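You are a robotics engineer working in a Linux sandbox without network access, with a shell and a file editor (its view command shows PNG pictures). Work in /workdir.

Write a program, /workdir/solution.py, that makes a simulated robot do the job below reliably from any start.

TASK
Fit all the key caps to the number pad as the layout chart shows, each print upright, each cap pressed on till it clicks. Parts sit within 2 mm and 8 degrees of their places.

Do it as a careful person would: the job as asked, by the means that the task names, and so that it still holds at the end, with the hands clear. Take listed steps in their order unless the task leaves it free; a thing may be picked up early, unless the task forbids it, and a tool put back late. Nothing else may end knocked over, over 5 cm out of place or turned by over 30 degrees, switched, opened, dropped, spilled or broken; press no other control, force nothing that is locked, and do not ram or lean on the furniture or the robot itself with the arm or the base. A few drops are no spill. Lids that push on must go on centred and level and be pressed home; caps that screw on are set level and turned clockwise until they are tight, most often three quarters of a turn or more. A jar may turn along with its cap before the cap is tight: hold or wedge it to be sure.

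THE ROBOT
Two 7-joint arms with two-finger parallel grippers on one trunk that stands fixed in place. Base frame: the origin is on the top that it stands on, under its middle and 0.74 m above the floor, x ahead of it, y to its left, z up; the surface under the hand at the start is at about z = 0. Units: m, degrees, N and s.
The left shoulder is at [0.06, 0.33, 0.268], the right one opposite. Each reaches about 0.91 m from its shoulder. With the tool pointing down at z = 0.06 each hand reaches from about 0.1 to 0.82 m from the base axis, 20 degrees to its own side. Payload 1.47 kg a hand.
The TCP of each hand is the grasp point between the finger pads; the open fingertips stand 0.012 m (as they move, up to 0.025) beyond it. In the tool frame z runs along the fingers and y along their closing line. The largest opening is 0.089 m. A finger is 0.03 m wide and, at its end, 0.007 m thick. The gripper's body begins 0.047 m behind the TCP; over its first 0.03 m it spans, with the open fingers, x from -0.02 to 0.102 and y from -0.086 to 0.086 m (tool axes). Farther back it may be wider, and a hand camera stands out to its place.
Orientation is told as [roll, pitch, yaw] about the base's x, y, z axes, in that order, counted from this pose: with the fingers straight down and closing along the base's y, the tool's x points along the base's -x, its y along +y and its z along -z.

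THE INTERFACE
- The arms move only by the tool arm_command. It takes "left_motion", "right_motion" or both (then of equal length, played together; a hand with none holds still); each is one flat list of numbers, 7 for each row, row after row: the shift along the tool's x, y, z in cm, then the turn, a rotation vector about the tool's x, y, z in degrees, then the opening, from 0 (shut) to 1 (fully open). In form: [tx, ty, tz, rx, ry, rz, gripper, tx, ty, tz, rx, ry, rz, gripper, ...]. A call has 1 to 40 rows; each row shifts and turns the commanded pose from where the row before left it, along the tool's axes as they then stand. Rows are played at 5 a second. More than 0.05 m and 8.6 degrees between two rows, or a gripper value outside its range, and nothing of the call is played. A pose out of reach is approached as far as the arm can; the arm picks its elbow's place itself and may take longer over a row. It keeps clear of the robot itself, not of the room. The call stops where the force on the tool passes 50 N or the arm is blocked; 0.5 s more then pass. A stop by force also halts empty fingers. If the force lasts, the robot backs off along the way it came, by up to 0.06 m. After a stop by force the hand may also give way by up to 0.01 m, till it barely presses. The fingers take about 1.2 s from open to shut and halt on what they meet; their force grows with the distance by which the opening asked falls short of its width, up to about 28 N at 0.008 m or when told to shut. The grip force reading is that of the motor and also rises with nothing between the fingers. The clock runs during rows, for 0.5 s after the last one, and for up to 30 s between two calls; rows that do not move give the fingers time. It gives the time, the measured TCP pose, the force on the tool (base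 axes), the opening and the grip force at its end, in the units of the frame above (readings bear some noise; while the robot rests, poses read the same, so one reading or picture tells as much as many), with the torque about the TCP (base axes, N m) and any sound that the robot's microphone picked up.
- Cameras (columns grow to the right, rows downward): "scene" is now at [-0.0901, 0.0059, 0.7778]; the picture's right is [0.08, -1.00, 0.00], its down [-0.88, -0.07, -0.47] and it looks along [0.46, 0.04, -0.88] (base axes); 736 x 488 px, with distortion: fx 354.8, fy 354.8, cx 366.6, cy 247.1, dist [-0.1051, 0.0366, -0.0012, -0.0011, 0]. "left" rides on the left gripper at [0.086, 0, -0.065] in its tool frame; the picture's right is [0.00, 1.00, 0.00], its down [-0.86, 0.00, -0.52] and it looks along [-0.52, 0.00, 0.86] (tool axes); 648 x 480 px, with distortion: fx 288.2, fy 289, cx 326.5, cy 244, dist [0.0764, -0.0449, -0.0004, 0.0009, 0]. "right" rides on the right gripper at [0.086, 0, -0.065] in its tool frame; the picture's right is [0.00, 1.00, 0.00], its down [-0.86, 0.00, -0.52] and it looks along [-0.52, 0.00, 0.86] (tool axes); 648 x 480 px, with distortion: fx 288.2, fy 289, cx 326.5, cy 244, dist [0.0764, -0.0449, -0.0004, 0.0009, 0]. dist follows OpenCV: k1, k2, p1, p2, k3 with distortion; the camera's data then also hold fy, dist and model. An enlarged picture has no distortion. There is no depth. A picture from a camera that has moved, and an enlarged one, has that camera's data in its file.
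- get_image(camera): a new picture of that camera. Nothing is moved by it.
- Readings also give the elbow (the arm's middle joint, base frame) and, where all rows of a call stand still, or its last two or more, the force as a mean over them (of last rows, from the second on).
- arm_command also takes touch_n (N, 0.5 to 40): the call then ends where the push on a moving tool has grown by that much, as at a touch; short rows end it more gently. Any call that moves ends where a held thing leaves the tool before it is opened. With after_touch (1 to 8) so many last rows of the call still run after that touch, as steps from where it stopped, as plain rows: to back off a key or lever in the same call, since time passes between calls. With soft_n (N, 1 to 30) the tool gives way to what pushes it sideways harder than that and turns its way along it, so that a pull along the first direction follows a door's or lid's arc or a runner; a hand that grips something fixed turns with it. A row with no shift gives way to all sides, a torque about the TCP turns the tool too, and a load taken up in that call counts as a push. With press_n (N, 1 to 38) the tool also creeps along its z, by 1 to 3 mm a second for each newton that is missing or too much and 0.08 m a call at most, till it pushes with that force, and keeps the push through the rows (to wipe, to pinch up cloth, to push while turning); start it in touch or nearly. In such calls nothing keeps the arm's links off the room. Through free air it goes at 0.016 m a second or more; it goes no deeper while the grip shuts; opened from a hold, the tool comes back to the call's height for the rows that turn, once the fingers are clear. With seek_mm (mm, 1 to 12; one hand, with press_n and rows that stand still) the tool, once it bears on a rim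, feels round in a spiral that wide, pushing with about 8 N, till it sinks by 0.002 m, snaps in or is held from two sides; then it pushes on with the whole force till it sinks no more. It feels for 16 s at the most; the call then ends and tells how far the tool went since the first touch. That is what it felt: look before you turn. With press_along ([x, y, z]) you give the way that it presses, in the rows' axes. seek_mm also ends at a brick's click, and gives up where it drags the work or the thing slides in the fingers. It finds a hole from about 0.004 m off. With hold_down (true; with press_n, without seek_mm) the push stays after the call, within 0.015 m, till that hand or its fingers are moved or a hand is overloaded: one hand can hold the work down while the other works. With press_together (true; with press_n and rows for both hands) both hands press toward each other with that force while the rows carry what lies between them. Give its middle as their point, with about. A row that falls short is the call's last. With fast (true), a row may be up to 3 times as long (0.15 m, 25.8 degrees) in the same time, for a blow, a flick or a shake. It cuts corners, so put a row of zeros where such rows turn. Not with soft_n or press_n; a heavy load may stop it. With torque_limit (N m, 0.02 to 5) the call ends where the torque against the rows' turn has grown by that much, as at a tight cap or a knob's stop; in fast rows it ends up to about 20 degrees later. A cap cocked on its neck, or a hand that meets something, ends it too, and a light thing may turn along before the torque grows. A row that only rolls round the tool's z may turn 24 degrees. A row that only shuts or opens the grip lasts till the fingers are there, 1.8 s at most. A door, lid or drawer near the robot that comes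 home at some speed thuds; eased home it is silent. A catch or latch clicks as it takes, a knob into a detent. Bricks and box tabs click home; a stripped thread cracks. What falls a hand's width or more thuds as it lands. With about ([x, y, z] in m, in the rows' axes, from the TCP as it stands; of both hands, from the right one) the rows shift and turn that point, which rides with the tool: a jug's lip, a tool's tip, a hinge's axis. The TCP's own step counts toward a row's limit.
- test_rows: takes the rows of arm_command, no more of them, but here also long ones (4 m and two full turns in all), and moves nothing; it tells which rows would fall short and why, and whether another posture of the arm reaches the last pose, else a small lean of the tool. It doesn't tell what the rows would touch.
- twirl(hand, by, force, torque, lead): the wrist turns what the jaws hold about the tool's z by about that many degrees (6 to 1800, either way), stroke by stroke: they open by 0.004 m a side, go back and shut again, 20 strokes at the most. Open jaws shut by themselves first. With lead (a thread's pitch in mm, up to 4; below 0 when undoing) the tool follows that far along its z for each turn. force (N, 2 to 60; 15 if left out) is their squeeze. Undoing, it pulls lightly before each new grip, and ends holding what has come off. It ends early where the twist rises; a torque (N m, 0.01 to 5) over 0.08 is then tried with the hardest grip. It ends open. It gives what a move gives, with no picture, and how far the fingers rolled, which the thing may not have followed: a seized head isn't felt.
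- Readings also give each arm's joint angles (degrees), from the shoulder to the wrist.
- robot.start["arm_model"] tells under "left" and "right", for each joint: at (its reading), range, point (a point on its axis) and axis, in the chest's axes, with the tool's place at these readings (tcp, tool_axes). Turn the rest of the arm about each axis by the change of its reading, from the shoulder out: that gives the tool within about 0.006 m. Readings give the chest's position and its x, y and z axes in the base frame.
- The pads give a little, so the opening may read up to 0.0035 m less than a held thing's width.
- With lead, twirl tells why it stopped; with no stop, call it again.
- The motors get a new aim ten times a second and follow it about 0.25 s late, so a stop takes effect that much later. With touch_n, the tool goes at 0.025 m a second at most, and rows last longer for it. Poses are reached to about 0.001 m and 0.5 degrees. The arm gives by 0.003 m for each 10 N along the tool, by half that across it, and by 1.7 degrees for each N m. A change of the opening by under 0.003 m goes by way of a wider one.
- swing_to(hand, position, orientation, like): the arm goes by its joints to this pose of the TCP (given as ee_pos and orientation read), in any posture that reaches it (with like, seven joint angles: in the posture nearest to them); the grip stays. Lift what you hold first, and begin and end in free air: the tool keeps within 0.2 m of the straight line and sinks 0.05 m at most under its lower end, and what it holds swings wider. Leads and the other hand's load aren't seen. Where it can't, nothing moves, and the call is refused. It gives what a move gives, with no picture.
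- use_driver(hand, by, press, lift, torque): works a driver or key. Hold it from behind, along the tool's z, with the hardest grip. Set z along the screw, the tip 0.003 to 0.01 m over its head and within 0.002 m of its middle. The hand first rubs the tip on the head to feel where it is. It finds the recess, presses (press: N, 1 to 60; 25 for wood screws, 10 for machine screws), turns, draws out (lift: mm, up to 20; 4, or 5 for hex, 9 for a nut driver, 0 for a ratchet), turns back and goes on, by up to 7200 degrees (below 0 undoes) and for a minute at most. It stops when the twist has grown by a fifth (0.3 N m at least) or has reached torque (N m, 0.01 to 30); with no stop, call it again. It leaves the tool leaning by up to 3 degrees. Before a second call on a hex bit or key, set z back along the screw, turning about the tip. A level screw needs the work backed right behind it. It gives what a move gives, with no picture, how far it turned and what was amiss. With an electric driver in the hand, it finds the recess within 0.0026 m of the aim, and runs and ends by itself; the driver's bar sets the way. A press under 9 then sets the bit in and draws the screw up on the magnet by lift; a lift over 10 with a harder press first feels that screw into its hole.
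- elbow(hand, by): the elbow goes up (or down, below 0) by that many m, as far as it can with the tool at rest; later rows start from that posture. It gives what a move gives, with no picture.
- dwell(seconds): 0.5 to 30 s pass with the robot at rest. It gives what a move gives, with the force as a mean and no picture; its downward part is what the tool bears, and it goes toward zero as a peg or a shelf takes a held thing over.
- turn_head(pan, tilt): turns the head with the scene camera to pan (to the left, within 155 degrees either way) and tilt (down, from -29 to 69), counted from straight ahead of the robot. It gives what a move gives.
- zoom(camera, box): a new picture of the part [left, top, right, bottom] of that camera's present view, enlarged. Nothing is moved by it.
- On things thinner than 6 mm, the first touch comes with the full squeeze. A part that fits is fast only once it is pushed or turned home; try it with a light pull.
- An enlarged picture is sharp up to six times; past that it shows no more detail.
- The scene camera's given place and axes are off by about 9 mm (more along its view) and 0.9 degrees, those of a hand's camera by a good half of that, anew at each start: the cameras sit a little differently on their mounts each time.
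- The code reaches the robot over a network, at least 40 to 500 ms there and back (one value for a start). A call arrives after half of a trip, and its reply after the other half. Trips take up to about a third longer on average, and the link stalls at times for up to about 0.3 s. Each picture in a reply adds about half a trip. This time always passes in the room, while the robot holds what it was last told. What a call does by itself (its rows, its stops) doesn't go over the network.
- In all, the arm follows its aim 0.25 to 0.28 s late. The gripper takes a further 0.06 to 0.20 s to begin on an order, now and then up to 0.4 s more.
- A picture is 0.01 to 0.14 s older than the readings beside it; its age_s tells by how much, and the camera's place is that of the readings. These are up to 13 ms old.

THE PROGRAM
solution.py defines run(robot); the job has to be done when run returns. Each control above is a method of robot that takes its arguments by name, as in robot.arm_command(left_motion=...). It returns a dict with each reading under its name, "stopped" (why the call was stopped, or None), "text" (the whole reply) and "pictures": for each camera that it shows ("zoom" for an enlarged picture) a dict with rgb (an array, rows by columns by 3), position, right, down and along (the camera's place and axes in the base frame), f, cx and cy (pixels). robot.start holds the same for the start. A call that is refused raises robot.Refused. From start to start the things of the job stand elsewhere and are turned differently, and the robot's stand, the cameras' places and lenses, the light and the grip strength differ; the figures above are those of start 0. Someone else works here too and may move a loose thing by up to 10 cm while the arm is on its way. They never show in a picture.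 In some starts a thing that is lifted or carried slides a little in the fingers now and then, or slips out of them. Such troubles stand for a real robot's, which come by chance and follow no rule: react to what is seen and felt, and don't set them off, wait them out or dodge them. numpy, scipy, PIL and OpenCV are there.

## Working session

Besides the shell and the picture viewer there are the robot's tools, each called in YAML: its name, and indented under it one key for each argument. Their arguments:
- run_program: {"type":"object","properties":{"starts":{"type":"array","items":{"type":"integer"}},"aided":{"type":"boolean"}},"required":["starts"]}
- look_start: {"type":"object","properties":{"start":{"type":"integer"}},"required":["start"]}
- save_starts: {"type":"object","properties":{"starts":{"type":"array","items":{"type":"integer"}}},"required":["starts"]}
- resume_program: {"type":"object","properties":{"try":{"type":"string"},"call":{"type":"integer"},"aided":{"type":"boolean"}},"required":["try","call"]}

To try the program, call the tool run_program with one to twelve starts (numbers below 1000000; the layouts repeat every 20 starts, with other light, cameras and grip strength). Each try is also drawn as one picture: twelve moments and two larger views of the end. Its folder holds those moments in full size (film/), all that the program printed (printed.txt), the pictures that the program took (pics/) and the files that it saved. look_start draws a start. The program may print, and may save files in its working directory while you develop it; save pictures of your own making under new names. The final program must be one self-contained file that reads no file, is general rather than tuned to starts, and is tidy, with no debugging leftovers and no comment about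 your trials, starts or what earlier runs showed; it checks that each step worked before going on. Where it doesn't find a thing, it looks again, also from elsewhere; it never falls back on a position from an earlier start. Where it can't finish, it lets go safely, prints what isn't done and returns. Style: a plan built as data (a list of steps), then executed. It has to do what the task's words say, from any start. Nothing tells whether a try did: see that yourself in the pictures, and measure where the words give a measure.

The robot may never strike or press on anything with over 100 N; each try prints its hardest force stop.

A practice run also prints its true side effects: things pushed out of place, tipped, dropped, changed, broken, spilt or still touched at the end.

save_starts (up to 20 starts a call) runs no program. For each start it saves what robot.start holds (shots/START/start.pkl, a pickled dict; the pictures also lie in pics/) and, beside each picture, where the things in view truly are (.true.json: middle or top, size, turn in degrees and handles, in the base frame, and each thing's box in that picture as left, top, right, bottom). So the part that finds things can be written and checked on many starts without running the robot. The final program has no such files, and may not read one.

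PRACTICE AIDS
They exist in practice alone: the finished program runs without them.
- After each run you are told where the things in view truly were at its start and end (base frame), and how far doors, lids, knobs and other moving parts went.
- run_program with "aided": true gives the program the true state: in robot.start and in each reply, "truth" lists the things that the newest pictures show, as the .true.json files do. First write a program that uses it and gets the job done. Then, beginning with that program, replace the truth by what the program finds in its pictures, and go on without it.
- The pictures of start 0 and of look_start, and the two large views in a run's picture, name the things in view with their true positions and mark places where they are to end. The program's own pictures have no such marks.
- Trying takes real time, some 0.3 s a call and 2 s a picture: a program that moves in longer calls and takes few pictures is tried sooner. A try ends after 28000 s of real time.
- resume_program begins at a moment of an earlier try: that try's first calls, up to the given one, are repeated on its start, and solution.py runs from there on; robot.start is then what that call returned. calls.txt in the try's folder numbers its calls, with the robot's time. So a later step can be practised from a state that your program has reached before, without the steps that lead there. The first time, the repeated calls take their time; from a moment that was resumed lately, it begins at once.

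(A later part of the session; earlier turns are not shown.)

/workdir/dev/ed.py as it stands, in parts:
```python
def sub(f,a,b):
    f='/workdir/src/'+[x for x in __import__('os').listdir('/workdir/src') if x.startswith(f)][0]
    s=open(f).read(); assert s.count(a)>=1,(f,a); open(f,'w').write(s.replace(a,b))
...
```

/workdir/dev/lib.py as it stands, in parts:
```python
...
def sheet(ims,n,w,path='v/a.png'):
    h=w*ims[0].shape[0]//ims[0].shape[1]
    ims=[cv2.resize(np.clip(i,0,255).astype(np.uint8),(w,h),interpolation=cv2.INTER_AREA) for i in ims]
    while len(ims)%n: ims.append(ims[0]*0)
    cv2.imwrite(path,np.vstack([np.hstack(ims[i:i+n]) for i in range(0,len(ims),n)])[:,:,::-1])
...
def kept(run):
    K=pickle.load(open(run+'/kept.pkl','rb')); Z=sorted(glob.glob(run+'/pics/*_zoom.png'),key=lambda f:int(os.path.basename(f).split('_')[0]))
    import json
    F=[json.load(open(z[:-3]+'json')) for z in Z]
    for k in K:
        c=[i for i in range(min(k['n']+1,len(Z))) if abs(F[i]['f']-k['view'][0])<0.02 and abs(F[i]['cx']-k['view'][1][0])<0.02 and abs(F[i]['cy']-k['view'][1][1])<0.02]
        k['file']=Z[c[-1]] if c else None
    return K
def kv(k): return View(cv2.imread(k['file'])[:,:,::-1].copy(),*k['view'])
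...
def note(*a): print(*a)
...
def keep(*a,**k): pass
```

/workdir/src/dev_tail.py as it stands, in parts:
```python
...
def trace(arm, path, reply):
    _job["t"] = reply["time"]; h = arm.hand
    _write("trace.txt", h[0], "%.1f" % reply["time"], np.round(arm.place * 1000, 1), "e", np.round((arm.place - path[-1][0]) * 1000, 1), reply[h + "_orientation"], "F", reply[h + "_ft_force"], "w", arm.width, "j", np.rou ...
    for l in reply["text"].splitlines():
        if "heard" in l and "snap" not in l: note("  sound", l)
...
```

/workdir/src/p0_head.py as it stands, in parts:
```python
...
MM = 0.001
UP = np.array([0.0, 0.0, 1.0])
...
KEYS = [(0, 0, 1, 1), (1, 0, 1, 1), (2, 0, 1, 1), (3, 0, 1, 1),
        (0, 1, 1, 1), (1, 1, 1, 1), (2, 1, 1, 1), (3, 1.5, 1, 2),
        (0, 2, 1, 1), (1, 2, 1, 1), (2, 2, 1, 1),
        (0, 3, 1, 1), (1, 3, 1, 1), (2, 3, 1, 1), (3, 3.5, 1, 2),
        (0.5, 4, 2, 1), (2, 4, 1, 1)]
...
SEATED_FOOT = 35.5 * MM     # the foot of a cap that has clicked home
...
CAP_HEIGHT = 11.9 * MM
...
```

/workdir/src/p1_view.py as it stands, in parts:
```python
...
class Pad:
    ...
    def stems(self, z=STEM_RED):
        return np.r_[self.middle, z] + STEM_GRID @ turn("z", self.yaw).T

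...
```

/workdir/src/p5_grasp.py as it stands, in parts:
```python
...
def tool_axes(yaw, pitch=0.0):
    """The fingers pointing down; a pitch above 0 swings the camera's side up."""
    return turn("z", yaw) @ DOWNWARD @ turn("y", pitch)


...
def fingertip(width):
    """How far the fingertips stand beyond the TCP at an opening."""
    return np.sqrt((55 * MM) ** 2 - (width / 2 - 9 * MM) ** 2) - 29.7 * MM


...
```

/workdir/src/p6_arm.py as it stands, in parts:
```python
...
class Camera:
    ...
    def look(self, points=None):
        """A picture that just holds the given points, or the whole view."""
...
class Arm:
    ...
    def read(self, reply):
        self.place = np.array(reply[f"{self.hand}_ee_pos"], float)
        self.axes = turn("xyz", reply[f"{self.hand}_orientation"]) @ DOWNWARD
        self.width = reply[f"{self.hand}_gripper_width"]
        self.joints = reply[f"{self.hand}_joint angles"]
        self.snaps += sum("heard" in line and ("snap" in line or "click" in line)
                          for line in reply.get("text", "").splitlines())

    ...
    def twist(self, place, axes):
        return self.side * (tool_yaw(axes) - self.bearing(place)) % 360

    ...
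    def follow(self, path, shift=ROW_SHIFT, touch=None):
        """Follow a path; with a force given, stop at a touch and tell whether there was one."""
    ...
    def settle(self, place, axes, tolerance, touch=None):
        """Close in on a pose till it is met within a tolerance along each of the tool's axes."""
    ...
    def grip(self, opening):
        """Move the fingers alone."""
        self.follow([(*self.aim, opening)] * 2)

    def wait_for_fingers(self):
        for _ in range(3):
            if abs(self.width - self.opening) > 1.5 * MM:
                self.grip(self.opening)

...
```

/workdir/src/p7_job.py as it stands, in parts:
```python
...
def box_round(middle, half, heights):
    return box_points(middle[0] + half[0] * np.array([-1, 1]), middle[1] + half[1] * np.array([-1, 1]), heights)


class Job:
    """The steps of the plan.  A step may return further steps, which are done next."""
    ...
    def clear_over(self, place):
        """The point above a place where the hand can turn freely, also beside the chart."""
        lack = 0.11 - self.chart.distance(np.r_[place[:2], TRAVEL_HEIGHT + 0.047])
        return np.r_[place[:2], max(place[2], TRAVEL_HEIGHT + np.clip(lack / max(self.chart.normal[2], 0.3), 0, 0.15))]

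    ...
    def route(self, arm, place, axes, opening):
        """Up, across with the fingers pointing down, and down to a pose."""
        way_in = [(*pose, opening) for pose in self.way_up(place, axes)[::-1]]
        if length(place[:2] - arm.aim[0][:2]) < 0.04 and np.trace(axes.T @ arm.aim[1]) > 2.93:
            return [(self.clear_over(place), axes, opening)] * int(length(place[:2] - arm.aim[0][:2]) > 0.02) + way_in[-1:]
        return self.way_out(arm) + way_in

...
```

```bash
cd /workdir; for s in 300 302 310 315 317 318; do echo == $s; grep -o -E "stopped in row [0-9]+ \([a-z ]+\): .{0,32}" runs/020_start$s/trace.txt | sed -E 's/.*hand\): //' | cut -c1-28| sort | uniq -c; done; grep -E "DROP|PUSH|!!|stray|inspect_pad|grasp|pad watch" runs/020_start302/log.txt | sed -n '1,200p' | awk -F'#' '{split($2,a," "); if (a[1]>340 && a[1]<760) print}' | cut -c1-170
```

```text
== 300
     50 the force on the tool change
      8 the held thing left the tool
== 302
     46 the force on the tool change
     26 the held thing left the tool
== 310
     27 the force on the tool change
     10 the held thing left the tool
== 315
     63 the force on the tool change
== 317
     52 the force on the tool change
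== 318
      2 the arm was blocked (arm nea
     45 the force on the tool change
      8 the held thing left the tool
 497 #349 DROP key 16 wrong [57.16 38.08  7.  ]
 498 #350 !! Step seat: dropped on purpose.
 504 #355 pad watch [0. 0.] 0.0 0.98
 504 #362 inspect_pad left [358.82  77.87  43.8 ] again 0
 522 #368   stray (array([366.84,  77.29,  46.43]), 36, 0.56)
 522 #368 !! Step inspect_pad: the left hand finds no grip on the cap at x = 0.367, y = 0.077.
 536 #375   grasp cost -8.8 yaw -23 pitch 0 [ 0.    0.   27.66] 25 None key 2
 556 #384 DROP key 2 turned [0. 0. 7.]
 557 #385 !! Step seat: dropped on purpose.
 563 #390 pad watch [0. 0.] 0.0 0.98
 563 #397 inspect_pad left [383.82  39.87  43.8 ] again 0
 580 #403   stray (array([383.24,  40.63,  42.78]), 6, 0.82)
 580 #404   grasp cost 6.4 yaw -92 pitch 30 [-9.   -0.   27.95] 25 25 key 2
 607 #420   grasp cost -8.8 yaw -174 pitch 0 [ 0.    0.   27.68] 25 None key 2
 620 #425 !! Step carry: the cap slipped out of the fingers.
 626 #430 pad watch [0. 0.] 0.0 0.98
 626 #443 inspect_pad right [358.82  77.87  43.8 ] again 1
 646 #449   stray (array([363.89,  78.25,  41.06]), 1, 0.82)
 646 #449 !! Step inspect_pad: the right hand finds no grip on the cap at x = 0.364, y = 0.078.
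 655 #453   grasp cost -10.0 yaw -113 pitch 0 [ 0.    0.   27.72] 25 None key 15
 671 #462 DROP key 15 off [-3.22  5.32 14.  ]
 672 #463 !! Step seat: dropped on purpose.
 680 #468 pad watch [0. 0.] 0.0 0.89
 680 #481 inspect_pad left [358.82  77.87  43.8 ] again 2
 698 #487   stray (array([362.72,  77.47,  40.49]), 16, 0.71)
 698 #488   grasp cost 17.3 yaw -178 pitch 0 [ 0.   -0.   30.93] 20 15 key None
 712 #491 !! Step pick: the fingers shut to 0 mm, not on the cap's 18 mm.
 718 #496 pad watch [0. 0.] 0.0 0.90
 718 #509 inspect_pad left [285.82  72.87  43.8 ] again 0
 735 #515   stray (array([291.83,  80.66,  37.69]), 19, 1.04)
 735 #516   grasp cost 0.1 yaw -108 pitch 0 [-0.   -0.   27.68] 25 0 key None
 760 #531   grasp cost -10.0 yaw -81 pitch 0 [ 0.    0.   27.72] 25 None key 15
 794 #553 inspect_pad right [357.82  77.87  43.8 ] again 3
 804 #559   stray (array([364.77,  78.79,  45.61]), 8, 0.58)
 804 #560   grasp cost 5.4 yaw -181 pitch 0 [-3.    0.   29.86] 25 5 key 16
 817 #563 !! Step pick: the fingers shut to 0 mm, not on the cap's 18 mm.
 823 #568 pad watch [0. 0.] 0.0 0.98
 823 #575 inspect_pad left [357.82  77.87  43.8 ] again 4
 839 #581   stray (array([364.69,  79.77,  43.38]), 2, 0.65)
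 839 #582   grasp cost 9.8 yaw 90 pitch 0 [ 0.    0.   29.59] 20 0 key None
 853 #585 !! Step pick: the fingers shut to 0 mm, not on the cap's 18 mm.
 854 #586 !! Step let_go: the cap slipped out of the fingers.
 858 #590 pad watch [0. 0.] 0.0 0.98
 858 #597 inspect_pad right [358.82  77.87  43.8 ] again 5
 875 #603   stray (array([364.11,  77.85,  41.25]), 0, 0.8)
 875 #603 !! Step inspect_pad: the right hand finds no grip on the cap at x = 0.364, y = 0.078.
 885 #607   grasp cost -8.8 yaw -11 pitch 0 [ 0.   0.  27.7] 25 None key 2
 926 #632   grasp cost -8.8 yaw -101 pitch 0 [ 0.    0.   27.69] 25 None key 6
 960 #652 PUSH True [  0.48 -14.07   0.6 ]
 964 #657   grasp cost -8.8 yaw -32 pitch 0 [ 0.   0.  27.7] 25 None key 9
 982 #667 DROP key 9 turned [0. 0. 7.]
 983 #668 !! Step seat: dropped on purpose.
 989 #673 pad watch [0. 0.] 0.0 0.98
 989 #680 inspect_pad left [341.82  58.87  43.8 ] again 0
1006 #686   stray (array([344.48,  59.65,  41.97]), 9, 0.69)
1006 #687   grasp cost 18.3 yaw -180 pitch 0 [ 0.    0.   30.72] 20 5 key 9
1018 #690 !! Step pick: the fingers shut to 0 mm, not on the cap's 18 mm.
1020 #691 !! Step let_go: the cap slipped out of the fingers.
1025 #695 pad watch [0. 0.] 0.0 0.98
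1025 #702 inspect_pad left [358.82  77.87  43.8 ] again 6
1040 #708   stray (array([365.06,  79.05,  41.77]), 18, 0.68)
1040 #708 !! Step inspect_pad: the left hand finds no grip on the cap at x = 0.365, y = 0.079.
1051 #711 inspect_pad right [341.82  58.87  43.8 ] again 1
1059 #717   stray (array([344.44,  58.9 ,  42.51]), 5, 0.78)
1059 #718   grasp cost 12.2 yaw -91 pitch 0 [ 0.    0.   29.98] 20 0 key 9
1073 #721 !! Step pick: the fingers shut to 0 mm, not on the cap's 18 mm.
1074 #722 !! Step let_go: the cap slipped out of the fingers.
1078 #726 pad watch [0. 0.] 0.0 0.98
1078 #739 inspect_pad left [341.82  58.87  43.8 ] again 2
1097 #745   stray (array([342.99,  58.35,  46.75]), 27, 0.55)
1097 #746   grasp cost 3.3 yaw 3 pitch 0 [ 0.    0.   28.42] 25 -20 key None
1112 #750 !! Step pick: the fingers shut to 0 mm, not on the cap's 18 mm.
1118 #755 pad watch [0. 0.] 0.0 0.98
```

```bash
cd /workdir; cat src/p0_head.py; sed -n 1,75p src/p2_caps.py; cat dev/build.py dev/ed.py
```

```text
"""Fit the key caps to the number pad as the layout chart shows.

The head camera reads the chart and finds the mat, the pad and the loose caps.
Each hand camera is calibrated on the pad's red stems and then measures every
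cap from close by, fitting a model of its edges and matching its print with the
chart.  A cap that lies awkwardly is first stood upright on the mat.  Lengths
are in metres and angles in degrees, in the base frame unless told otherwise.
"""
from dataclasses import dataclass, replace
from itertools import groupby, islice, product

import cv2
import numpy as np
from scipy.optimize import least_squares
from scipy.spatial.transform import Rotation

MM = 0.001
UP = np.array([0.0, 0.0, 1.0])

# The number pad: its stems as (column, row, width, height) in key pitches, seen with the name nearest.
PITCH = 19.05 * MM
KEYS = [(0, 0, 1, 1), (1, 0, 1, 1), (2, 0, 1, 1), (3, 0, 1, 1),
        (0, 1, 1, 1), (1, 1, 1, 1), (2, 1, 1, 1), (3, 1.5, 1, 2),
        (0, 2, 1, 1), (1, 2, 1, 1), (2, 2, 1, 1),
        (0, 3, 1, 1), (1, 3, 1, 1), (2, 3, 1, 1), (3, 3.5, 1, 2),
        (0.5, 4, 2, 1), (2, 4, 1, 1)]
STEM_GRID = PITCH * np.array([[2 - row, 1.5 - column, 0] for column, row, _, _ in KEYS])

# Heights above the table.
MAT_TOP = 14 * MM
NEST_TOP = 24 * MM
CASE_TOP = 33 * MM
STEM_TOP = 38.8 * MM
STEM_RED = 35.1 * MM        # the red patch round a stem
SEATED_FOOT = 35.5 * MM     # the foot of a cap that has clicked home
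LOOSE_FOOT = 36.8 * MM      # the foot of a cap that only rests on its stem

# A cap is a frustum; its frame lies at half height, with z through the print.
CAP_HEIGHT = 11.9 * MM
PRESSED_HEIGHT = 12.3 * MM   # as the fingertips feel it
CAP_TAPER = 1.6 * MM
SOCKET = 2.5 * MM
SHORT, LONG = 8.9 * MM, 18.45 * MM

# The hand.
CAMERA_PLACE = np.array([0.086, 0.0, -0.065])
CAMERA_LEAN = 31.13
FULL_OPENING = 89 * MM

# The arms, and the robot's feet on the table.
SHOULDERS = {"left": np.array([0.06, 0.33]), "right": np.array([0.06, -0.33])}
SHOULDER_HEIGHT = 0.268
WRIST_BEHIND, WRIST_ASIDE = 0.247, 0.076    # from the TCP
TURNING_ROOM = 0.25         # from a shoulder to where a hand can point down and turn freely
ARM_FOOT = 0.075           # the radius of an arm's pedestal, with a margin
TRUNK_SHADE = (0.1, 0.045)


def turn(axis, degrees):
    """The matrix of a turn about the x, y or z axis."""
    return Rotation.from_euler(axis, degrees, degrees=True).as_matrix()


def wrap(degrees):
    return (degrees + 180) % 360 - 180


def heading(vector):
    return np.degrees(np.arctan2(vector[1], vector[0]))


def length(vector):
    return np.linalg.norm(vector, axis=-1)


def level_grid(middle, half, step, z):
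    """Points at height z round a middle: rows run along x, columns along y."""
    xs, ys = (m + step * np.arange(-round(h / step), round(h / step) + 1) for m, h in zip(middle, half))
    return np.stack(np.broadcast_arrays(xs[:, None], ys[None, :], z), axis=-1)


# ---------------------------------------------------------------- the shape of a cap

# Corners 0-3 are the foot, 4-7 the top and 8-11 the mouth of the socket.  Faces 0-3 are the sides.
TOP, UNDERSIDE = 4, 5
RING = np.array([[-1, -1], [1, -1], [1, 1], [-1, 1]])
FACES = np.array([[i, (i + 1) % 4, 4 + (i + 1) % 4, 4 + i] for i in range(4)] + [[4, 5, 6, 7], [3, 2, 1, 0]])
EDGES = np.array([[i, (i + 1) % 4, i, UNDERSIDE] for i in range(4)]
                 + [[4 + i, 4 + (i + 1) % 4, i, TOP] for i in range(4)]
                 + [[i, 4 + i, i, (i - 1) % 4] for i in range(4)]
                 + [[8 + i, 8 + (i + 1) % 4, UNDERSIDE, UNDERSIDE] for i in range(4)])
DRAFT = np.degrees(np.arctan2(CAP_TAPER, CAP_HEIGHT))


class Shape:
    """A cap of given half sizes, with its edges cut into pieces of about 3 mm."""

    def __init__(self, half):
        self.half = np.array(half)
        levels = [(self.half, -0.5), (self.half - CAP_TAPER, 0.5), (SOCKET, -0.5)]
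        self.corners = np.vstack([np.c_[RING * size, np.full(4, z * CAP_HEIGHT)] for size, z in levels])
        self.faces = self.corners[FACES]
        normals = np.cross(self.faces[:, 1] - self.faces[:, 0], self.faces[:, 2] - self.faces[:, 1])
        self.normals = normals / length(normals)[:, None]
        pieces = []
        for first, last, *faces in EDGES:
            span = self.corners[last] - self.corners[first]
            count = max(1, round(length(span) / (3 * MM)) - 1)
            pieces += [(self.corners[first] + span * (i + 1) / (count + 1), span / length(span), faces)
                       for i in range(count)]
        self.middles, self.directions, self.borders = (np.array(column) for column in zip(*pieces))


SQUARE, OBLONG = Shape((SHORT, SHORT)), Shape((LONG, SHORT))


@dataclass
class Cap:
    shape: Shape
    place: np.ndarray
    axes: np.ndarray
    score: float = 0.0
    key: int = None             # known once the print has been read,
    print_up: np.ndarray = None     # with the way its top points, in the cap's axes

    def world(self, points):
        return self.place + points @ self.axes.T

    def corners(self):
        return self.world(self.shape.corners[:8])

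    def tilt(self):
        return np.degrees(np.arccos(np.clip(self.axes[2, 2], -1, 1)))

    def seen_from(self, place, axes):
        """This cap in the frame with the given place and axes."""
        return replace(self, place=(self.place - place) @ axes, axes=axes.T @ self.axes)

    def distance(self, points):
        """How far points lie outside the cap, at the least; below 0 inside."""
        offsets = np.sum(self.shape.normals * self.shape.faces[:, 0], axis=1)
        return ((points - self.place) @ self.axes @ self.shape.normals.T - offsets).max(-1)

    def silhouette(self, mask, pixels_of):
        cv2.fillConvexPoly(mask, cv2.convexHull(np.rint(pixels_of(self.corners())).astype(np.int32)), 1)

    def facing(self, view):
        """The cosine of the angle at which the camera sees each face."""
        sight = view.place - self.world(self.shape.faces.mean(1))
        return np.sum(self.shape.normals @ self.axes.T * sight, axis=1) / length(sight)

    def edges(self, view):
        """Middle, image direction and weight of each piece of edge that the camera sees."""
        facing = self.facing(view)[self.shape.borders]
import sys,glob
mode=sys.argv[1] if len(sys.argv)>1 else 'dev'
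t=''.join(open(f).read() for f in sorted(glob.glob('/workdir/src/p*.py')))
if mode=='final': t=''.join(l for l in t.splitlines(True) if '#DEV' not in l)
else: t+=open('/workdir/src/dev_tail.py').read()
if mode.endswith('.pkl'): t=t.replace('RESUME = None','RESUME = "/workdir/%s"'%mode)
for extra in sys.argv[2:]: t+=open(extra).read()
open('/workdir/solution.py','w').write(t); compile(t,'s','exec'); print(len(t.splitlines()),'lines')
def sub(f,a,b):
    f='/workdir/src/'+[x for x in __import__('os').listdir('/workdir/src') if x.startswith(f)][0]
    s=open(f).read(); assert s.count(a)>=1,(f,a); open(f,'w').write(s.replace(a,b))
def between(f,a,b,new):
    """replace from the start of a up to (not including) b"""
    f='/workdir/src/'+[x for x in __import__('os').listdir('/workdir/src') if x.startswith(f)][0]
    s=open(f).read(); i=s.index(a); j=s.index(b,i) if b else len(s); open(f,'w').write(s[:i]+new+s[j:])
```

```bash
cd /workdir; sed -n 75,264p src/p2_caps.py; cat src/p4_table.py
```

```text
        facing = self.facing(view)[self.shape.borders]
        middles = self.world(self.shape.middles)
        along = view.pixels(middles + MM * self.shape.directions @ self.axes.T) - view.pixels(middles)
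        socket = self.shape.borders[:, 0] == self.shape.borders[:, 1]
        weight = np.where(facing.min(1) > 0, 0.6, 1.0) + socket
        weight *= np.minimum(1, length(along) * view.pixel_size(self.place) / MM)
        seen = facing.max(1) > np.where(socket, 0.2, 0.06)
        return np.flatnonzero(seen), middles[seen], (along / length(along)[:, None])[seen], weight[seen]


def resting(shape, xy, axes, level):
    """A cap whose lowest corner is at the given height."""
    return Cap(shape, np.r_[xy, level - (shape.corners @ axes[2]).min()], axes)


# The ways a cap comes to rest: its shape, its attitude, the turn after which it looks the same.
POSTURES = [(SQUARE, np.eye(3), 90), (SQUARE, turn("x", 90 + DRAFT), 360), (SQUARE, turn("x", 180), 90),
            (OBLONG, np.eye(3), 180), (OBLONG, turn("x", 90 + DRAFT), 360), (OBLONG, turn("x", 180), 180),
            (OBLONG, turn("y", 90 + DRAFT), 360)]


# ---------------------------------------------------------------- fitting the shape to pictures

class EdgeSearch:
    """Slides the edges of a cap over the surroundings of a point in one view."""
    BINS = 12

    def __init__(self, view, point, reach, step):
        self.shifts = round(reach / step)
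        self.view = view.crop(point, reach + 30 * MM, step)
        image = smooth(tones(self.view.rgb), 0.6)
        dx, dy = (cv2.Sobel(image, cv2.CV_32F, *order, scale=1 / 8) for order in ((1, 0), (0, 1)))
        even, odd = (dx * dx - dy * dy).sum(2), 2 * (dx * dy).sum(2)
        strength = np.hypot(even, odd) ** 0.5
        normal = np.arctan2(odd, even) / 2
        crest = np.maximum(strength - 0.8 * smooth(strength, 2), 0)
        crest = crest / (crest + 0.012)
        self.maps = np.array([smooth(crest * (np.abs(np.sin(normal - np.pi * i / self.BINS)) ** 12 - 0.2), 0.6)
                              for i in range(self.BINS)])
        self.windows = np.lib.stride_tricks.sliding_window_view(self.maps, (2 * self.shifts + 1,) * 2, (1, 2))

    def template(self, cap):
        _, middles, along, weight = cap.edges(self.view)
        bins = np.rint(np.arctan2(along[:, 1], along[:, 0]) / np.pi * self.BINS).astype(int) % self.BINS
        return middles, bins, (weight / weight.sum()).astype(np.float32)

    def slide(self, cap):
        """The cap, shifted on its level to where its edges fit best."""
        middles, bins, weight = self.template(cap)
        at = np.clip(np.rint(self.view.pixels(middles)).astype(int) - self.shifts, 0, self.windows.shape[1] - 1)
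        score = np.tensordot(weight, self.windows[bins, at[:, 1], at[:, 0]], 1)
        row, column = np.unravel_index(score.argmax(), score.shape)
        pixel = self.view.pixels(cap.place) + [column - self.shifts, row - self.shifts]
        return replace(cap, place=self.view.on_level(pixel, cap.place[2]), score=float(score.max()))

    def choose(self, cap, places):
        """The cap at the best of the given places, with this view's evidence added."""
        middles, bins, weight = self.template(cap)
        at = np.rint(self.view.pixels(middles + (places - cap.place)[:, None])).astype(int)
        at = np.clip(at, 0, self.maps.shape[1] - 1)
        score = self.maps[bins, at[..., 1], at[..., 0]] @ weight
        return replace(cap, place=places[score.argmax()], score=cap.score + float(score.max()))


class EdgeFit:
    """Draws a cap's edges onto those in one or more views, and rates the result."""
    STEP = 0.1 * MM
    ACROSS = np.arange(-22, 23)

    def __init__(self, views, point, reach, others=()):
        self.sources = views
        self.views = [view.crop(point, reach + 30 * MM, 2 * self.STEP) for view in views]
        self.images = [smooth(tones(view.rgb), 0.5) for view in self.views]
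        self.nearby = [other for other in others if length(other.place - point) < reach + 45 * MM]

    def in_sight(self, points, view):
        """Which points aren't hidden by the other caps."""
        sight = view.place - points
        rays = points[:, None] + (sight / length(sight)[:, None])[:, None] * np.arange(2, 20, 2)[:, None] * MM
        return np.all([np.ones(len(points))] + [other.distance(rays).min(1) > 0.3 * MM for other in self.nearby], 0)

    def profiles(self, cap, index):
        """How sharply the colour changes across each piece of edge, at steps to either side of it."""
        view = self.views[index]
        pieces, middles, along, weight = cap.edges(view)
        weight = weight * self.in_sight(middles, view) + 1e-6
        normal = along[:, ::-1] * [-1, 1]
        at = view.pixels(middles)
        grid = (at[:, None, None] + 0.5 * self.ACROSS[:, None, None] * normal[:, None, None]
                + 2.0 * np.arange(-2, 3)[:, None] * along[:, None, None])
        colours = sample(self.images[index], grid).mean(2)
        change = length(np.gradient(colours, axis=1)) * MM / self.STEP
        crest = np.maximum(change[:, 6:-6] - 0.5 * (change[:, :-12] + change[:, 12:]), 0)
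        crest *= self.sources[index].holds(middles)[:, None]
        return pieces, at, normal, weight, crest / (crest + 0.08)

    def refine(self, cap, freedom):
        """Freedom is how far the cap may shift (mm) and turn (degrees) along the base axes."""
        start, offsets = cap, self.ACROSS[6:-6]
        state = np.zeros(6)

        def posed(x):
            return replace(start, place=start.place + x[:3] * MM,
                           axes=Rotation.from_rotvec(x[3:], degrees=True).as_matrix() @ start.axes)

        for window in (10, 7, 4, 3, 3):
            cap, nudged = posed(state), [posed(state + 0.01 * unit) for unit in np.eye(6)]
            rows, wanted = [np.diag(1 / np.array(freedom))], [-state / freedom]
            for index, view in enumerate(self.views):
                pieces, at, normal, weight, crest = self.profiles(cap, index)
                pull = (crest * np.exp(-0.5 * (offsets / window) ** 2)) ** 2
                peak = np.clip(pull.argmax(1), 2, len(offsets) - 3)[:, None] + np.arange(-2, 3)
                height = np.take_along_axis(crest, peak, 1) ** 4 + 1e-9
                miss = (height * offsets[peak]).sum(1) / height.sum(1)
                trust = np.sqrt(weight * pull.max(1) / (1 + (miss / window) ** 2) ** 2) / 2.0
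                moved = [view.pixels(other.world(cap.shape.middles[pieces])) - at for other in nudged]
                rows.append(trust[:, None] * np.sum(np.array(moved) * normal, axis=2).T * 2 / 0.01)
                wanted.append(trust * miss)
            state = state + np.linalg.lstsq(np.vstack(rows), np.concatenate(wanted), rcond=None)[0]
        cap = posed(state)
        return replace(cap, score=self.rate(cap))

    def rate(self, cap):
        """Well over 0.5 where the edges show and the plain faces are plain; a long cap is more evidence."""
        scores = []
        closeness = np.exp(-0.5 * (self.ACROSS[6:-6] / 3.5) ** 2)
        for index, view in enumerate(self.views):
            _, _, _, weight, crest = self.profiles(cap, index)
            found = np.average((crest * closeness).max(1), weights=weight)
            scores.append(found - 0.6 * self.marks(cap, index))
        return float(0.5 + (np.mean(scores) - 0.5) * (1.5 if cap.shape is OBLONG else 1))

    def marks(self, cap, index):
        """The share of the sides and the underside that isn't of an even colour."""
        view, total, area = self.views[index], 0.0, 1e-9
        facing = cap.facing(view)
        u, v = (w[..., None] for w in np.meshgrid(np.linspace(0.12, 0.88, 14), np.linspace(0.15, 0.85, 9)))
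        for face in np.flatnonzero(facing > 0.15):
            a, b, c, d = cap.shape.faces[face]
            points = ((a * (1 - u) + b * u) * (1 - v) + (d * (1 - u) + c * u) * v).reshape(-1, 3)
            if face == UNDERSIDE:
                points = points[np.abs(points[:, :2]).max(1) > SOCKET + 0.8 * MM]
            size = facing[face] * length(np.cross(b - a, d - a))
            area += size
            points = points[self.in_sight(cap.world(points), view)]
            if face != TOP and len(points) > 10:
                colours = sample(self.images[index], view.pixels(cap.world(points)))
                plane = np.c_[points / MM, np.ones(len(points))]
                uneven = length(colours - plane @ np.linalg.lstsq(plane, colours, rcond=None)[0])
                total += size * np.clip((uneven - 0.06) / 0.15, 0, 1).mean()
        return total / area


FLAT = (5, 5, 0.3, 0.7, 0.7, 10)
FREE = (5, 5, 5, 12, 12, 12)


def best_first(caps):
    return sorted(caps, key=lambda cap: -cap.score)


def resting_caps(views, xy, reach, levels):
    """The likeliest caps that rest on a face near a point, the best first."""
    point = np.r_[xy, np.mean(levels) + 7 * MM]
    search, fit = EdgeSearch(views[0], point, reach, 0.45 * MM), EdgeFit(views, point, reach)
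    rough = []
    for (shape, attitude, period), level in product(POSTURES, levels):
        slid = best_first(search.slide(resting(shape, xy, turn("z", yaw) @ attitude, level))
                          for yaw in range(0, period, 6 if shape is SQUARE else 4))
        rough += slid[:1] + [cap for cap in slid if cap.axes[:, 2] @ slid[0].axes[:, 2] < 0.8][:1]
    return best_first(fit.refine(cap, FLAT) for cap in best_first(rough)[:10])


def tilted_caps(views, xy, reach, heights, others=(), possible=lambda cap: True):
    """The likeliest caps in any attitude, their middle within the given heights; it takes two views."""
    point = np.r_[xy, np.mean(heights)]
    first, second = (EdgeSearch(view, point, reach + 10 * MM * i, 0.65 * MM) for i, view in enumerate(views[:2]))
    fit = EdgeFit(views, point, reach + 10 * MM, others)
    count, caps = 330, []
    leans = Rotation.from_euler("yz", [[np.arccos(1 - (2 * i + 1) / count), 2.39996 * i] for i in range(count)])
    for shape, spins in ((SQUARE, np.arange(0, 90, 10)), (OBLONG, np.arange(0, 180, 9))):
        spun = [turn("z", spin) for spin in spins]
        rough = best_first(first.slide(Cap(shape, point, lean @ spin)) for lean in leans.as_matrix() for spin in spun)
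        levels = np.arange(*heights, 0.5 * MM)[:, None]
        rough = best_first(second.choose(cap, first.view.on_level(first.view.pixels(cap.place), levels))
                           for cap in rough[:300])
        rough = [cap for cap in rough if all(other.distance(cap.place) > 3 * MM for other in fit.nearby)]
        rough = best_first(fit.refine(cap, FREE) for cap in islice(filter(possible, rough), 14))
        caps += [fit.refine(cap, FREE) for cap in rough[:3]]
    return best_first(filter(possible, caps))


# ---------------------------------------------------------------- the mat and what lies about

@dataclass
class Block:
    """An upright box on the table."""
    middle: np.ndarray
    half: np.ndarray
    yaw: float
    top: float

    def local(self, points):
        return (points[..., :2] - self.middle) @ turn("z", self.yaw)[:2, :2]

    def world(self, offsets, z):
        flat = self.middle + offsets @ turn("z", self.yaw)[:2, :2].T
        return np.concatenate([flat, np.full(flat.shape[:-1] + (1,), z)], axis=-1)

    def outside(self, points):
        """How far points lie outside the outline, seen from above; below 0 inside."""
        return (np.abs(self.local(points)) - self.half).max(-1)

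    def distance(self, points):
        return np.maximum(self.outside(points), points[..., 2] - self.top)


def find_mat(view, pad):
    """The blue mat round the pad, or None."""
    grid = level_grid(pad.middle, (0.3, 0.5), MM, MAT_TOP)
    blue = blueness(view.colours(grid)) * view.holds(grid)
    typical = np.median(blue[length(grid[..., :2] - pad.middle) < 0.14])
    found = outlines(cv2.morphologyEx((blue > 0.6 * typical).astype(np.uint8), cv2.MORPH_OPEN, np.ones((9, 9))))
    if typical < 0.1 or not found:
        return None
    (j, i), (wide, deep), angle = cv2.minAreaRect(found[0])
    yaw = (45 - angle) % 90 - 45
    half = np.array([deep, wide] if round((yaw + angle) / 90) % 2 == 0 else [wide, deep]) * MM / 2
    return Block(grid[0, 0, :2] + MM * np.array([i, j]), half, yaw, MAT_TOP)


def mat_as_seen(view, mat, near):
    """The mat with its sides near a point moved to where a close view shows them."""
    steps = np.arange(-10, 10.1, 0.2) * MM
    for axis in (0, 1):
        spot = mat.local(near)
        side = np.sign(spot[axis])
        offsets = np.zeros((41, len(steps), 2))
        offsets[..., axis] = side * (mat.half[axis] + steps)
        offsets[..., 1 - axis] = spot[1 - axis] + np.linspace(-0.05, 0.05, 41)[:, None]
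        points = mat.world(offsets, MAT_TOP)
        usable = view.holds(points).all(1) & (np.abs(offsets[:, 0, 1 - axis]) < mat.half[1 - axis] - 5 * MM)
        if usable.sum() < 8:
            continue
        blue = smooth(view.colours(points[usable], blur=1) @ np.float32([-1, 0, 1]), 1)
        fall = np.median(blue[:, :-4] - blue[:, 4:], axis=0)
        if fall.max() > 0.3 * np.median(blue[:, :10]) > 3:
            shift = steps[fall.argmax() + 2] / 2 * np.eye(2)[axis]
            mat = replace(mat, middle=mat.world(side * shift, 0)[:2], half=mat.half + shift)
    return mat


@dataclass
class Table:
    """The things that stay in place while the caps are fitted."""
    pad: Pad
    mat: Block
    chart: Chart

    def pad_blocks(self):
        """The nest, the case and the field of stems."""
        sizes = [((69.5, 54.5), NEST_TOP), ((61, 46.5), CASE_TOP), ((45, 35.5), STEM_TOP)]
        return [Block(self.pad.middle, np.array(half) * MM, self.pad.yaw, top) for half, top in sizes]

    def on_pad(self, point):
        return self.pad_blocks()[0].outside(point) < 0

    def resting_cap(self, views, point, reach):
        """The likeliest cap that rests on the mat or the table near a point."""
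        def likelihood(cap):
            if cap.corners()[:, 2].min() > MAT_TOP / 2:
                return cap.score - 0.2 * (self.mat.outside(cap.place) > 4 * MM)
            return cap.score - 0.2 * (self.mat.outside(cap.corners()).min() < -5 * MM)

        edge = self.mat.outside(point)
        levels = [0] * int(edge > -reach - 10 * MM) + [MAT_TOP] * int(edge < reach + 10 * MM)
        return max(resting_caps(views, point[:2], reach, levels), key=likelihood)

    def any_cap(self, views, point):
        """The likeliest cap near a point on the mat or the table, also one that leans; it takes two views."""
        flat = self.resting_cap(views, point, 12 * MM)
        flat.score += 0.1
        for cap in tilted_caps(views, point[:2], 12 * MM, (0.003, 0.034))[:1]:
            alike = flat.axes[:, 2] @ cap.axes[:, 2] > 0.99 and flat.score > 0.6
            if cap.score > flat.score and not alike:
                return cap
        return flat

    def stray_cap(self, views, point, fitted, landmarks):
        """The likeliest cap astray on the pad that is in nothing's way and hides nothing that was seen, or None."""
        def possible(cap):
            sights = [mark + np.linspace(0, 0.25, 50)[:, None] * (view.place - mark) for view, mark in landmarks]
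            return (all(cap.distance(sight).min() > -1.5 * MM for sight in sights)
                    and min(solid.distance(cap.corners()).min() for solid in solids) > -3 * MM)

        solids = self.pad_blocks()[:2] + fitted
        caps = tilted_caps(views, point[:2], 14 * MM, (0.026, 0.066), fitted, possible)
        return caps[0] if caps else None

    def oddness(self, view, grid):
        """How plainly each point of a grid differs from the bare mat or table; about 1 at a cap's outline."""
        shades = smooth(tones(view.colours(grid, blur=0.4 * MM / view.pixel_size(grid.mean((0, 1))))), 0.7)
        pixels = view.pixels(grid)
        low, nest = view.on_level(pixels, 0), self.pad_blocks()[0]
        clear = view.holds(grid) & (np.minimum(nest.outside(grid), nest.outside(view.on_level(pixels, NEST_TOP))) > 2 * MM)
        table = (self.mat.outside(grid) > 3 * MM) & (self.mat.outside(low) > 2.5 * MM) & ~self.chart.covers(low)
        table &= (low[..., 0] > TRUNK_SHADE[0]) | (np.abs(low[..., 1]) > TRUNK_SHADE[1])
        for shoulder in SHOULDERS.values():
            table &= length(low[..., :2] - shoulder) > ARM_FOOT
        odd = np.zeros(clear.shape, np.float32)
        for ground in (clear & (self.mat.outside(grid) < -2 * MM), clear & table):
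            if ground.sum() < 200:
                continue
            filled = np.where(ground[..., None], shades, np.median(shades[ground], axis=0))
            change = shades - 3.2 - cv2.medianBlur(((filled - 3.2) * 100).astype(np.uint8), 51) / 100
            lighter = change.mean(2)
            tint = length(change - lighter[..., None])
            odd[ground] = np.maximum(tint / 0.04, np.maximum(lighter / 0.15, -lighter / 0.4))[ground]
        return odd

    def loose_caps(self, view, middle, half, known=()):
        """Whatever looks like a cap in a stretch of the mat and the table, apart from the known ones."""
        grid = level_grid(middle, np.add(half, 25 * MM), MM, MAT_TOP)
        odd = self.oddness(view, grid)
        blobs = cv2.morphologyEx((odd > 1).astype(np.uint8), cv2.MORPH_OPEN, np.ones((4, 4)))
        weight = np.minimum(odd / 2, 1) * cv2.dilate(blobs, np.ones((3, 3)))
        wanted = np.all(np.abs(grid[..., :2] - middle) <= half, axis=-1)
        explained, caps, cells = np.zeros_like(blobs), [], view.cells(grid)
        for cap in known:
            cap.silhouette(explained, cells)
        while True:
            rest = smooth(weight * (1 - cv2.dilate(explained, np.ones((7, 7)))), 6)
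            peaks = rest * (rest == cv2.dilate(rest, np.ones((5, 5)))) * wanted
            i, j = np.unravel_index(peaks.argmax(), peaks.shape)
            if peaks[i, j] < 0.12 or len(caps) > 2 * len(KEYS):
                return caps
            cap = self.resting_cap([view], grid[i, j], 14 * MM)
            covered = np.zeros_like(blobs)
            cap.silhouette(covered, cells)
            caps.append(replace(cap, score=cap.score + 0.5 * (np.sum(weight * covered * (1 - explained)) / covered.sum() - 0.6)))
            explained |= cv2.circle(covered, (int(j), int(i)), 7, 1, cv2.FILLED)
```

```bash
cd /workdir; python - <<'E'
exec(open('dev/ed.py').read())
sub('dev_tail','(reply["stopped"] or "")[:60]','(reply["stopped"] or "")[:110]')
E
cat > dev/gentle.py <<'E'
_press = Job.press
class _Done(BaseException): pass
def _exp(self, hand, key):
    c, r, w, h = KEYS[key]
    at = {k[:2]: i for i, k in enumerate(KEYS) if i in self.fitted}
    ways = [yaw for yaw, (dc, dr) in ((0, (1, 0)), (90, (0, 1))) if (c - dc, r - dr) in at and (c + dc, r + dr) in at]
    if (w, h) != (1, 1) or not ways or key in self.clicked: return _press(self, hand, key)
    arm = self.arms[hand]
    axes = min((tool_axes(self.pad.yaw + ways[0] + s) for s in (0, 180)), key=lambda a: abs(arm.twist(arm.place, a) - 180))
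    top = self.pad.stems(SEATED_FOOT + CAP_HEIGHT)[key]
    for asked, force in ((13, 1.5), (12, 1.5), (11, 1.5), (10, 1.5), (12, 4), (10, 4), (8, 4), (13.5, 4), (0, 4)):
        o = 20 * MM
        place = top + fingertip(o) * UP
        arm.follow(self.route(arm, place + 12 * MM * UP, axes, o)); arm.wait_for_fingers()
        arm.follow([(place + 3 * MM * UP, axes, o)]); arm.settle(place + 3 * MM * UP, axes, np.array([1, .5, 1]) * MM)
        felt = arm.follow([(place - 3 * MM * UP, axes, o)], 0.5 * MM, touch=force)
        z = (arm.place - place) @ axes * 1000
        try:
            arm.grip(asked * MM); w1 = arm.width
            arm.follow([(arm.aim[0] + 12 * MM * UP, axes, asked * MM)], 2 * MM, touch=8); w2 = arm.width
            v = arm.camera.look(box_round(top, (0.025, 0.025), [top[2], top[2] + 0.01])); keep("exp", v)
            note("EXP asked", asked, "force", force, felt, z, "w", w1, w2)
            arm.follow([(place + 0.5 * MM * UP, axes, asked * MM)], 1 * MM, touch=2)
        except Slip as e: note("EXP slip", asked, force, z, arm.width)
        arm.grip(o)
    arm.follow([(self.clear_over(place), axes, o)])
    raise _Done
Job.press = _exp
_run = run
def run(robot):
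    try: _run(robot)
    except _Done: pass
E
python dev/build.py dev dev/gentle.py; cat dev/lib.py
```

```text
1897 lines
import sys,glob,pickle,time,os
for f in sorted(glob.glob('/workdir/src/p*.py')): exec(compile(open(f).read(),f,'exec'))
np.set_printoptions(suppress=True,linewidth=170,precision=2)
R0=np.diag([-1.,1.,-1.])
RC=np.array([[0,1,0],[-np.cos(np.radians(CAMERA_LEAN)),0,-np.sin(np.radians(CAMERA_LEAN))],[-np.sin(np.radians(CAMERA_LEAN)),0,np.cos(np.radians(CAMERA_LEAN))]]).T
def mk(v):
    p=v['pic']; c=np.array([p['cx'],p['cy']])
    if v['cam']=='scene': return View(p['rgb'],p['f'],c,np.array(p['position']),np.array([p['right'],p['down'],p['along']]).T)
    h=v['cam']; P=np.array(v['r'][h+'_ee_pos']); R=Rotation.from_euler('xyz',v['r'][h+'_orientation'],degrees=True).as_matrix()@R0
    return View(p['rgb'],p['f'],c,P+R@CAMERA_PLACE,R@RC)
def sheet(ims,n,w,path='v/a.png'):
    h=w*ims[0].shape[0]//ims[0].shape[1]
    ims=[cv2.resize(np.clip(i,0,255).astype(np.uint8),(w,h),interpolation=cv2.INTER_AREA) for i in ims]
    while len(ims)%n: ims.append(ims[0]*0)
    cv2.imwrite(path,np.vstack([np.hstack(ims[i:i+n]) for i in range(0,len(ims),n)])[:,:,::-1])
def draw(view,cap,img=None,col=(0,255,0)):
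    im=np.ascontiguousarray(np.clip(view.rgb if img is None else img,0,255).astype(np.uint8))
    f=cap.facing(view); P=view.pixels(cap.world(cap.shape.corners))
    for a,b,f1,f2 in EDGES:
        if max(f[f1],f[f2])>0: cv2.line(im,tuple(np.rint(P[a]*16).astype(int)),tuple(np.rint(P[b]*16).astype(int)),col,1,cv2.LINE_AA,4)
    return im
def text(im,s,y=22,sc=0.7): cv2.putText(im,s,(4,y),0,sc,(255,255,0),2); return im
def capviews():
    C=pickle.load(open('dev/cal.pkl','rb')); out=[]
    for d in sorted(C):
        V=pickle.load(open(d+'/views.pkl','rb'))
        for v in V:
            if v['tag']=='cap' and not (d[-3:]=='100' and v['cam']=='left'):
                t=min(v['truth'] or [v['t']],key=lambda t:np.hypot(*(np.array(t['centre'][:2])-v['t']['centre'][:2])))
                if np.hypot(*(np.array(t['centre'][:2])-v['t']['centre'][:2]))>0.003: continue
                out.append((d[-3:],v['i'],mk(v).moved(C[d][v['cam']]),v['t'],v))
    return out
def chart0():
    import json
    rgb=cv2.imread('runs/003_start0/pics/005_zoom.png')[:,:,::-1].copy(); j=json.load(open('runs/003_start0/pics/005_zoom.json')); j['rgb']=rgb
    return Chart(mk(dict(pic=j,cam='scene')),chart_homography(rgb))
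def kept(run):
    K=pickle.load(open(run+'/kept.pkl','rb')); Z=sorted(glob.glob(run+'/pics/*_zoom.png'),key=lambda f:int(os.path.basename(f).split('_')[0]))
    import json
    F=[json.load(open(z[:-3]+'json')) for z in Z]
    for k in K:
        c=[i for i in range(min(k['n']+1,len(Z))) if abs(F[i]['f']-k['view'][0])<0.02 and abs(F[i]['cx']-k['view'][1][0])<0.02 and abs(F[i]['cy']-k['view'][1][1])<0.02]
        k['file']=Z[c[-1]] if c else None
    return K
def kv(k): return View(cv2.imread(k['file'])[:,:,::-1].copy(),*k['view'])
def ktable(K):
    k=[k for k in K if k['tag']=='chart'][0]; return Table(Pad(**k['pad']),Block(**k['mat']),Chart(kv(k),k['mapping']))
def note(*a): print(*a)
class _U(pickle.Unpickler):
    def persistent_load(s, p): return globals()[p[1]] if p[0] == "g" else None if p[0] == "r" else np.load(p[1])
def state(run,n):
    return _U(open(glob.glob('runs/%s/states/*_%d.pkl'%(run,n))[0],'rb')).load()
Chart.last=''
def keep(*a,**k): pass
```

run_program:
  starts: [302,318]

```text
start 302: the program ran to its end; ended at 612 s after 418 calls; force stops 0; side effects: none; picture: runs/021_start302/film.png
truly, at the start (base frame, m): key cap middle [0.199, 0.156, 0.02], turned 42.0 degrees; key cap middle [0.393, 0.269, 0.02], turned 86.0 degrees; key cap middle [0.468, -0.004, 0.02], turned 67.0 degrees; key cap middle [0.352, 0.231, 0.02], turned 119.0 degrees; key cap middle [0.443, -0.258, 0.02], turned -112.0 degrees; key cap middle [0.485, 0.309, 0.02], turned 54.0 degrees; key cap middle [0.44, -0.136, 0.02], turned -101.0 degrees; key cap middle [0.262, 0.178, 0.02], turned -1.0 degrees; key cap middle [0.501, -0.174, 0.02], turned -120.0 degrees; key cap middle [0.206, -0.155, 0.02], turned -32.0 degrees; key cap middle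 [0.428, 0.288, 0.02], turned -105.0 degrees; key cap middle [0.461, 0.366, 0.02], turned -125.0 degrees; key cap middle [0.239, 0.045, 0.02], turned -30.0 degrees; key cap middle [0.271, -0.266, 0.02], turned -45.0 degrees; key cap middle [0.492, 0.092, 0.02], turned 69.0 degrees; key cap middle [0.192, -0.003, 0.02], turned 67.0 degrees
truly, at the end (base frame, m): key cap middle [0.383, 0.078, 0.042], turned -90.0 degrees; key cap middle [0.383, 0.059, 0.043], turned -90.0 degrees; key cap middle [0.383, 0.04, 0.043], turned -89.0 degrees; key cap middle [0.383, 0.021, 0.042], turned -90.0 degrees; key cap middle [0.364, 0.059, 0.042], turned -90.0 degrees; key cap middle [0.44, -0.136, 0.02], turned -101.0 degrees; key cap middle [0.355, 0.021, 0.042], turned -90.0 degrees; key cap middle [0.501, -0.174, 0.02], turned -120.0 degrees; key cap middle [0.206, -0.155, 0.02], turned -32.0 degrees; key cap middle [0.345, 0.04, 0.042], turned -90.0 degrees; key cap middle [0.326, 0.078, 0.042], turned -91.0 degrees; key cap middle [0.326, 0.059, 0.042], turned -91.0 degrees; key cap middle [0.271, -0.266, 0.02], turned -45.0 degrees; key cap middle [0.317, 0.021, 0.042], turned -90.0 degrees; key cap middle [0.192, -0.003, 0.02], turned 67.0 degrees; key cap middle [0.307, 0.04, 0.042], turned -92.0 degrees

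start 318: the program ran to its end; ended at 605 s after 391 calls; force stops 0; side effects: none; picture: runs/021_start318/film.png
truly, at the start (base frame, m): key cap middle [0.325, 0.136, 0.02], turned -63.0 degrees; key cap middle [0.316, -0.043, 0.02], turned 119.0 degrees; key cap middle [0.366, 0.163, 0.02], turned -150.0 degrees; key cap middle [0.215, 0.308, 0.02], turned -1.0 degrees; key cap middle [0.48, -0.11, 0.02], turned -78.0 degrees; key cap middle [0.28, 0.351, 0.02], turned -41.0 degrees; key cap middle [0.267, -0.02, 0.02], turned 82.0 degrees; key cap middle [0.171, 0.096, 0.016], turned 80.0 degrees; key cap middle [0.466, 0.044, 0.02], turned -147.0 degrees; key cap middle [0.401, 0.217, 0.02], turned 67.0 degrees; key cap middle [0.216, 0.005, 0.02], turned 87.0 degrees; key cap middle [0.423, 0.37, 0.02], turned -166.0 degrees; key cap middle [0.221, 0.091, 0.02], turned 157.0 degrees; key cap middle [0.339, -0.205, 0.02], turned -34.0 degrees; key cap middle [0.208, -0.236, 0.02], turned -56.0 degrees; key cap middle [0.286, -0.273, 0.02], turned 141.0 degrees
truly, at the end (base frame, m): key cap middle [0.383, 0.078, 0.042], turned -90.0 degrees; key cap middle [0.383, 0.059, 0.043], turned -90.0 degrees; key cap middle [0.383, 0.04, 0.042], turned -90.0 degrees; key cap middle [0.215, 0.308, 0.02], turned -1.0 degrees; key cap middle [0.48, -0.11, 0.02], turned -78.0 degrees; key cap middle [0.364, 0.059, 0.042], turned -91.0 degrees; key cap middle [0.267, -0.02, 0.02], turned 82.0 degrees; key cap middle [0.355, 0.021, 0.042], turned -90.0 degrees; key cap middle [0.345, 0.078, 0.042], turned -89.0 degrees; key cap middle [0.368, -0.038, 0.02], turned 87.0 degrees; key cap middle [0.345, 0.04, 0.042], turned -88.0 degrees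; key cap middle [0.326, 0.078, 0.042], turned -90.0 degrees; key cap middle [0.326, 0.059, 0.042], turned -90.0 degrees; key cap middle [0.339, -0.205, 0.02], turned -34.0 degrees; key cap middle [0.317, 0.021, 0.042], turned -90.0 degrees; key cap middle [0.286, -0.273, 0.02], turned 141.0 degrees
```

```bash
cd /workdir; grep -h EXP runs/021_*/log.txt; grep -m3 "changed" runs/021_start302/trace.txt | cut -c100-300; python - <<'E'
exec(open('dev/lib.py').read())
ims=[]
for r in ('302','318'):
    ims+=[kv(k).rgb for k in kept('runs/021_start'+r) if k['tag']=='exp']
sheet(ims,6,260)
E
```

```text
 497 #345 EXP asked 13 force 1.5 True [ 0.7  -0.74 -1.81] w 0.0129 0.0129
 510 #353 EXP asked 12 force 1.5 True [ 0.4  -0.14 -1.81] w 0.0119 0.0119
 522 #361 EXP asked 11 force 1.5 True [-0.4  -0.53 -1.91] w 0.0109 0.0109
 537 #372 EXP asked 10 force 1.5 True [-0.3  -0.23 -1.71] w 0.0101 0.0101
 550 #380 EXP asked 12 force 4 True [ 0.1   0.16 -1.91] w 0.0119 0.0119
 565 #390 EXP asked 10 force 4 True [ 0.6   0.16 -1.91] w 0.0098 0.0098
 579 #398 EXP asked 8 force 4 True [ 0.1  -0.44 -1.81] w 0.0076 0.0076
 592 #406 EXP asked 13.5 force 4 True [ 0.3  -0.24 -1.91] w 0.014 0.014
 606 #415 EXP asked 0 force 4 True [ 0.6  -0.84 -1.91] w 0.0002 0.0002
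 492 #326 EXP asked 13 force 1.5 True [ 0.04 -0.33 -0.71] w 0.0127 0.0127
 504 #334 EXP asked 12 force 1.5 True [-0.06 -0.03 -0.71] w 0.0118 0.0118
 522 #342 EXP asked 11 force 1.5 True [-0.76 -0.33 -0.71] w 0.0107 0.0107
 535 #350 EXP asked 10 force 1.5 True [-0.06 -0.03 -0.71] w 0.0097 0.0097
 549 #358 EXP asked 12 force 4 True [-0.86 -0.23 -0.61] w 0.0122 0.0122
 562 #366 EXP asked 10 force 4 True [ 0.34 -0.13 -0.71] w 0.0099 0.0099
 576 #374 EXP asked 8 force 4 True [ 0.84 -0.43 -0.61] w 0.0079 0.0079
 589 #382 EXP asked 13.5 force 4 True [ 0.54 -0.53 -0.71] w 0.0132 0.0132
 602 #389 EXP slip 0 4 [ 0.04 -0.23 -0.81] 0.0003
    0  -46  147   -1   33 -134] stopped in row 5 (left hand): the force on the tool changed by as much as was asked; the commanded pose now li 
  -1  -44  147   -1   34 -135] stopped in row 9 (left hand): the force on the tool changed by as much as was asked; the commanded pose now li ['heard: snap']
   9  -39  138   10   35 -142] stopped in row 6 (left hand): the force on the tool changed by as much as was asked; the commanded pose now li 
```

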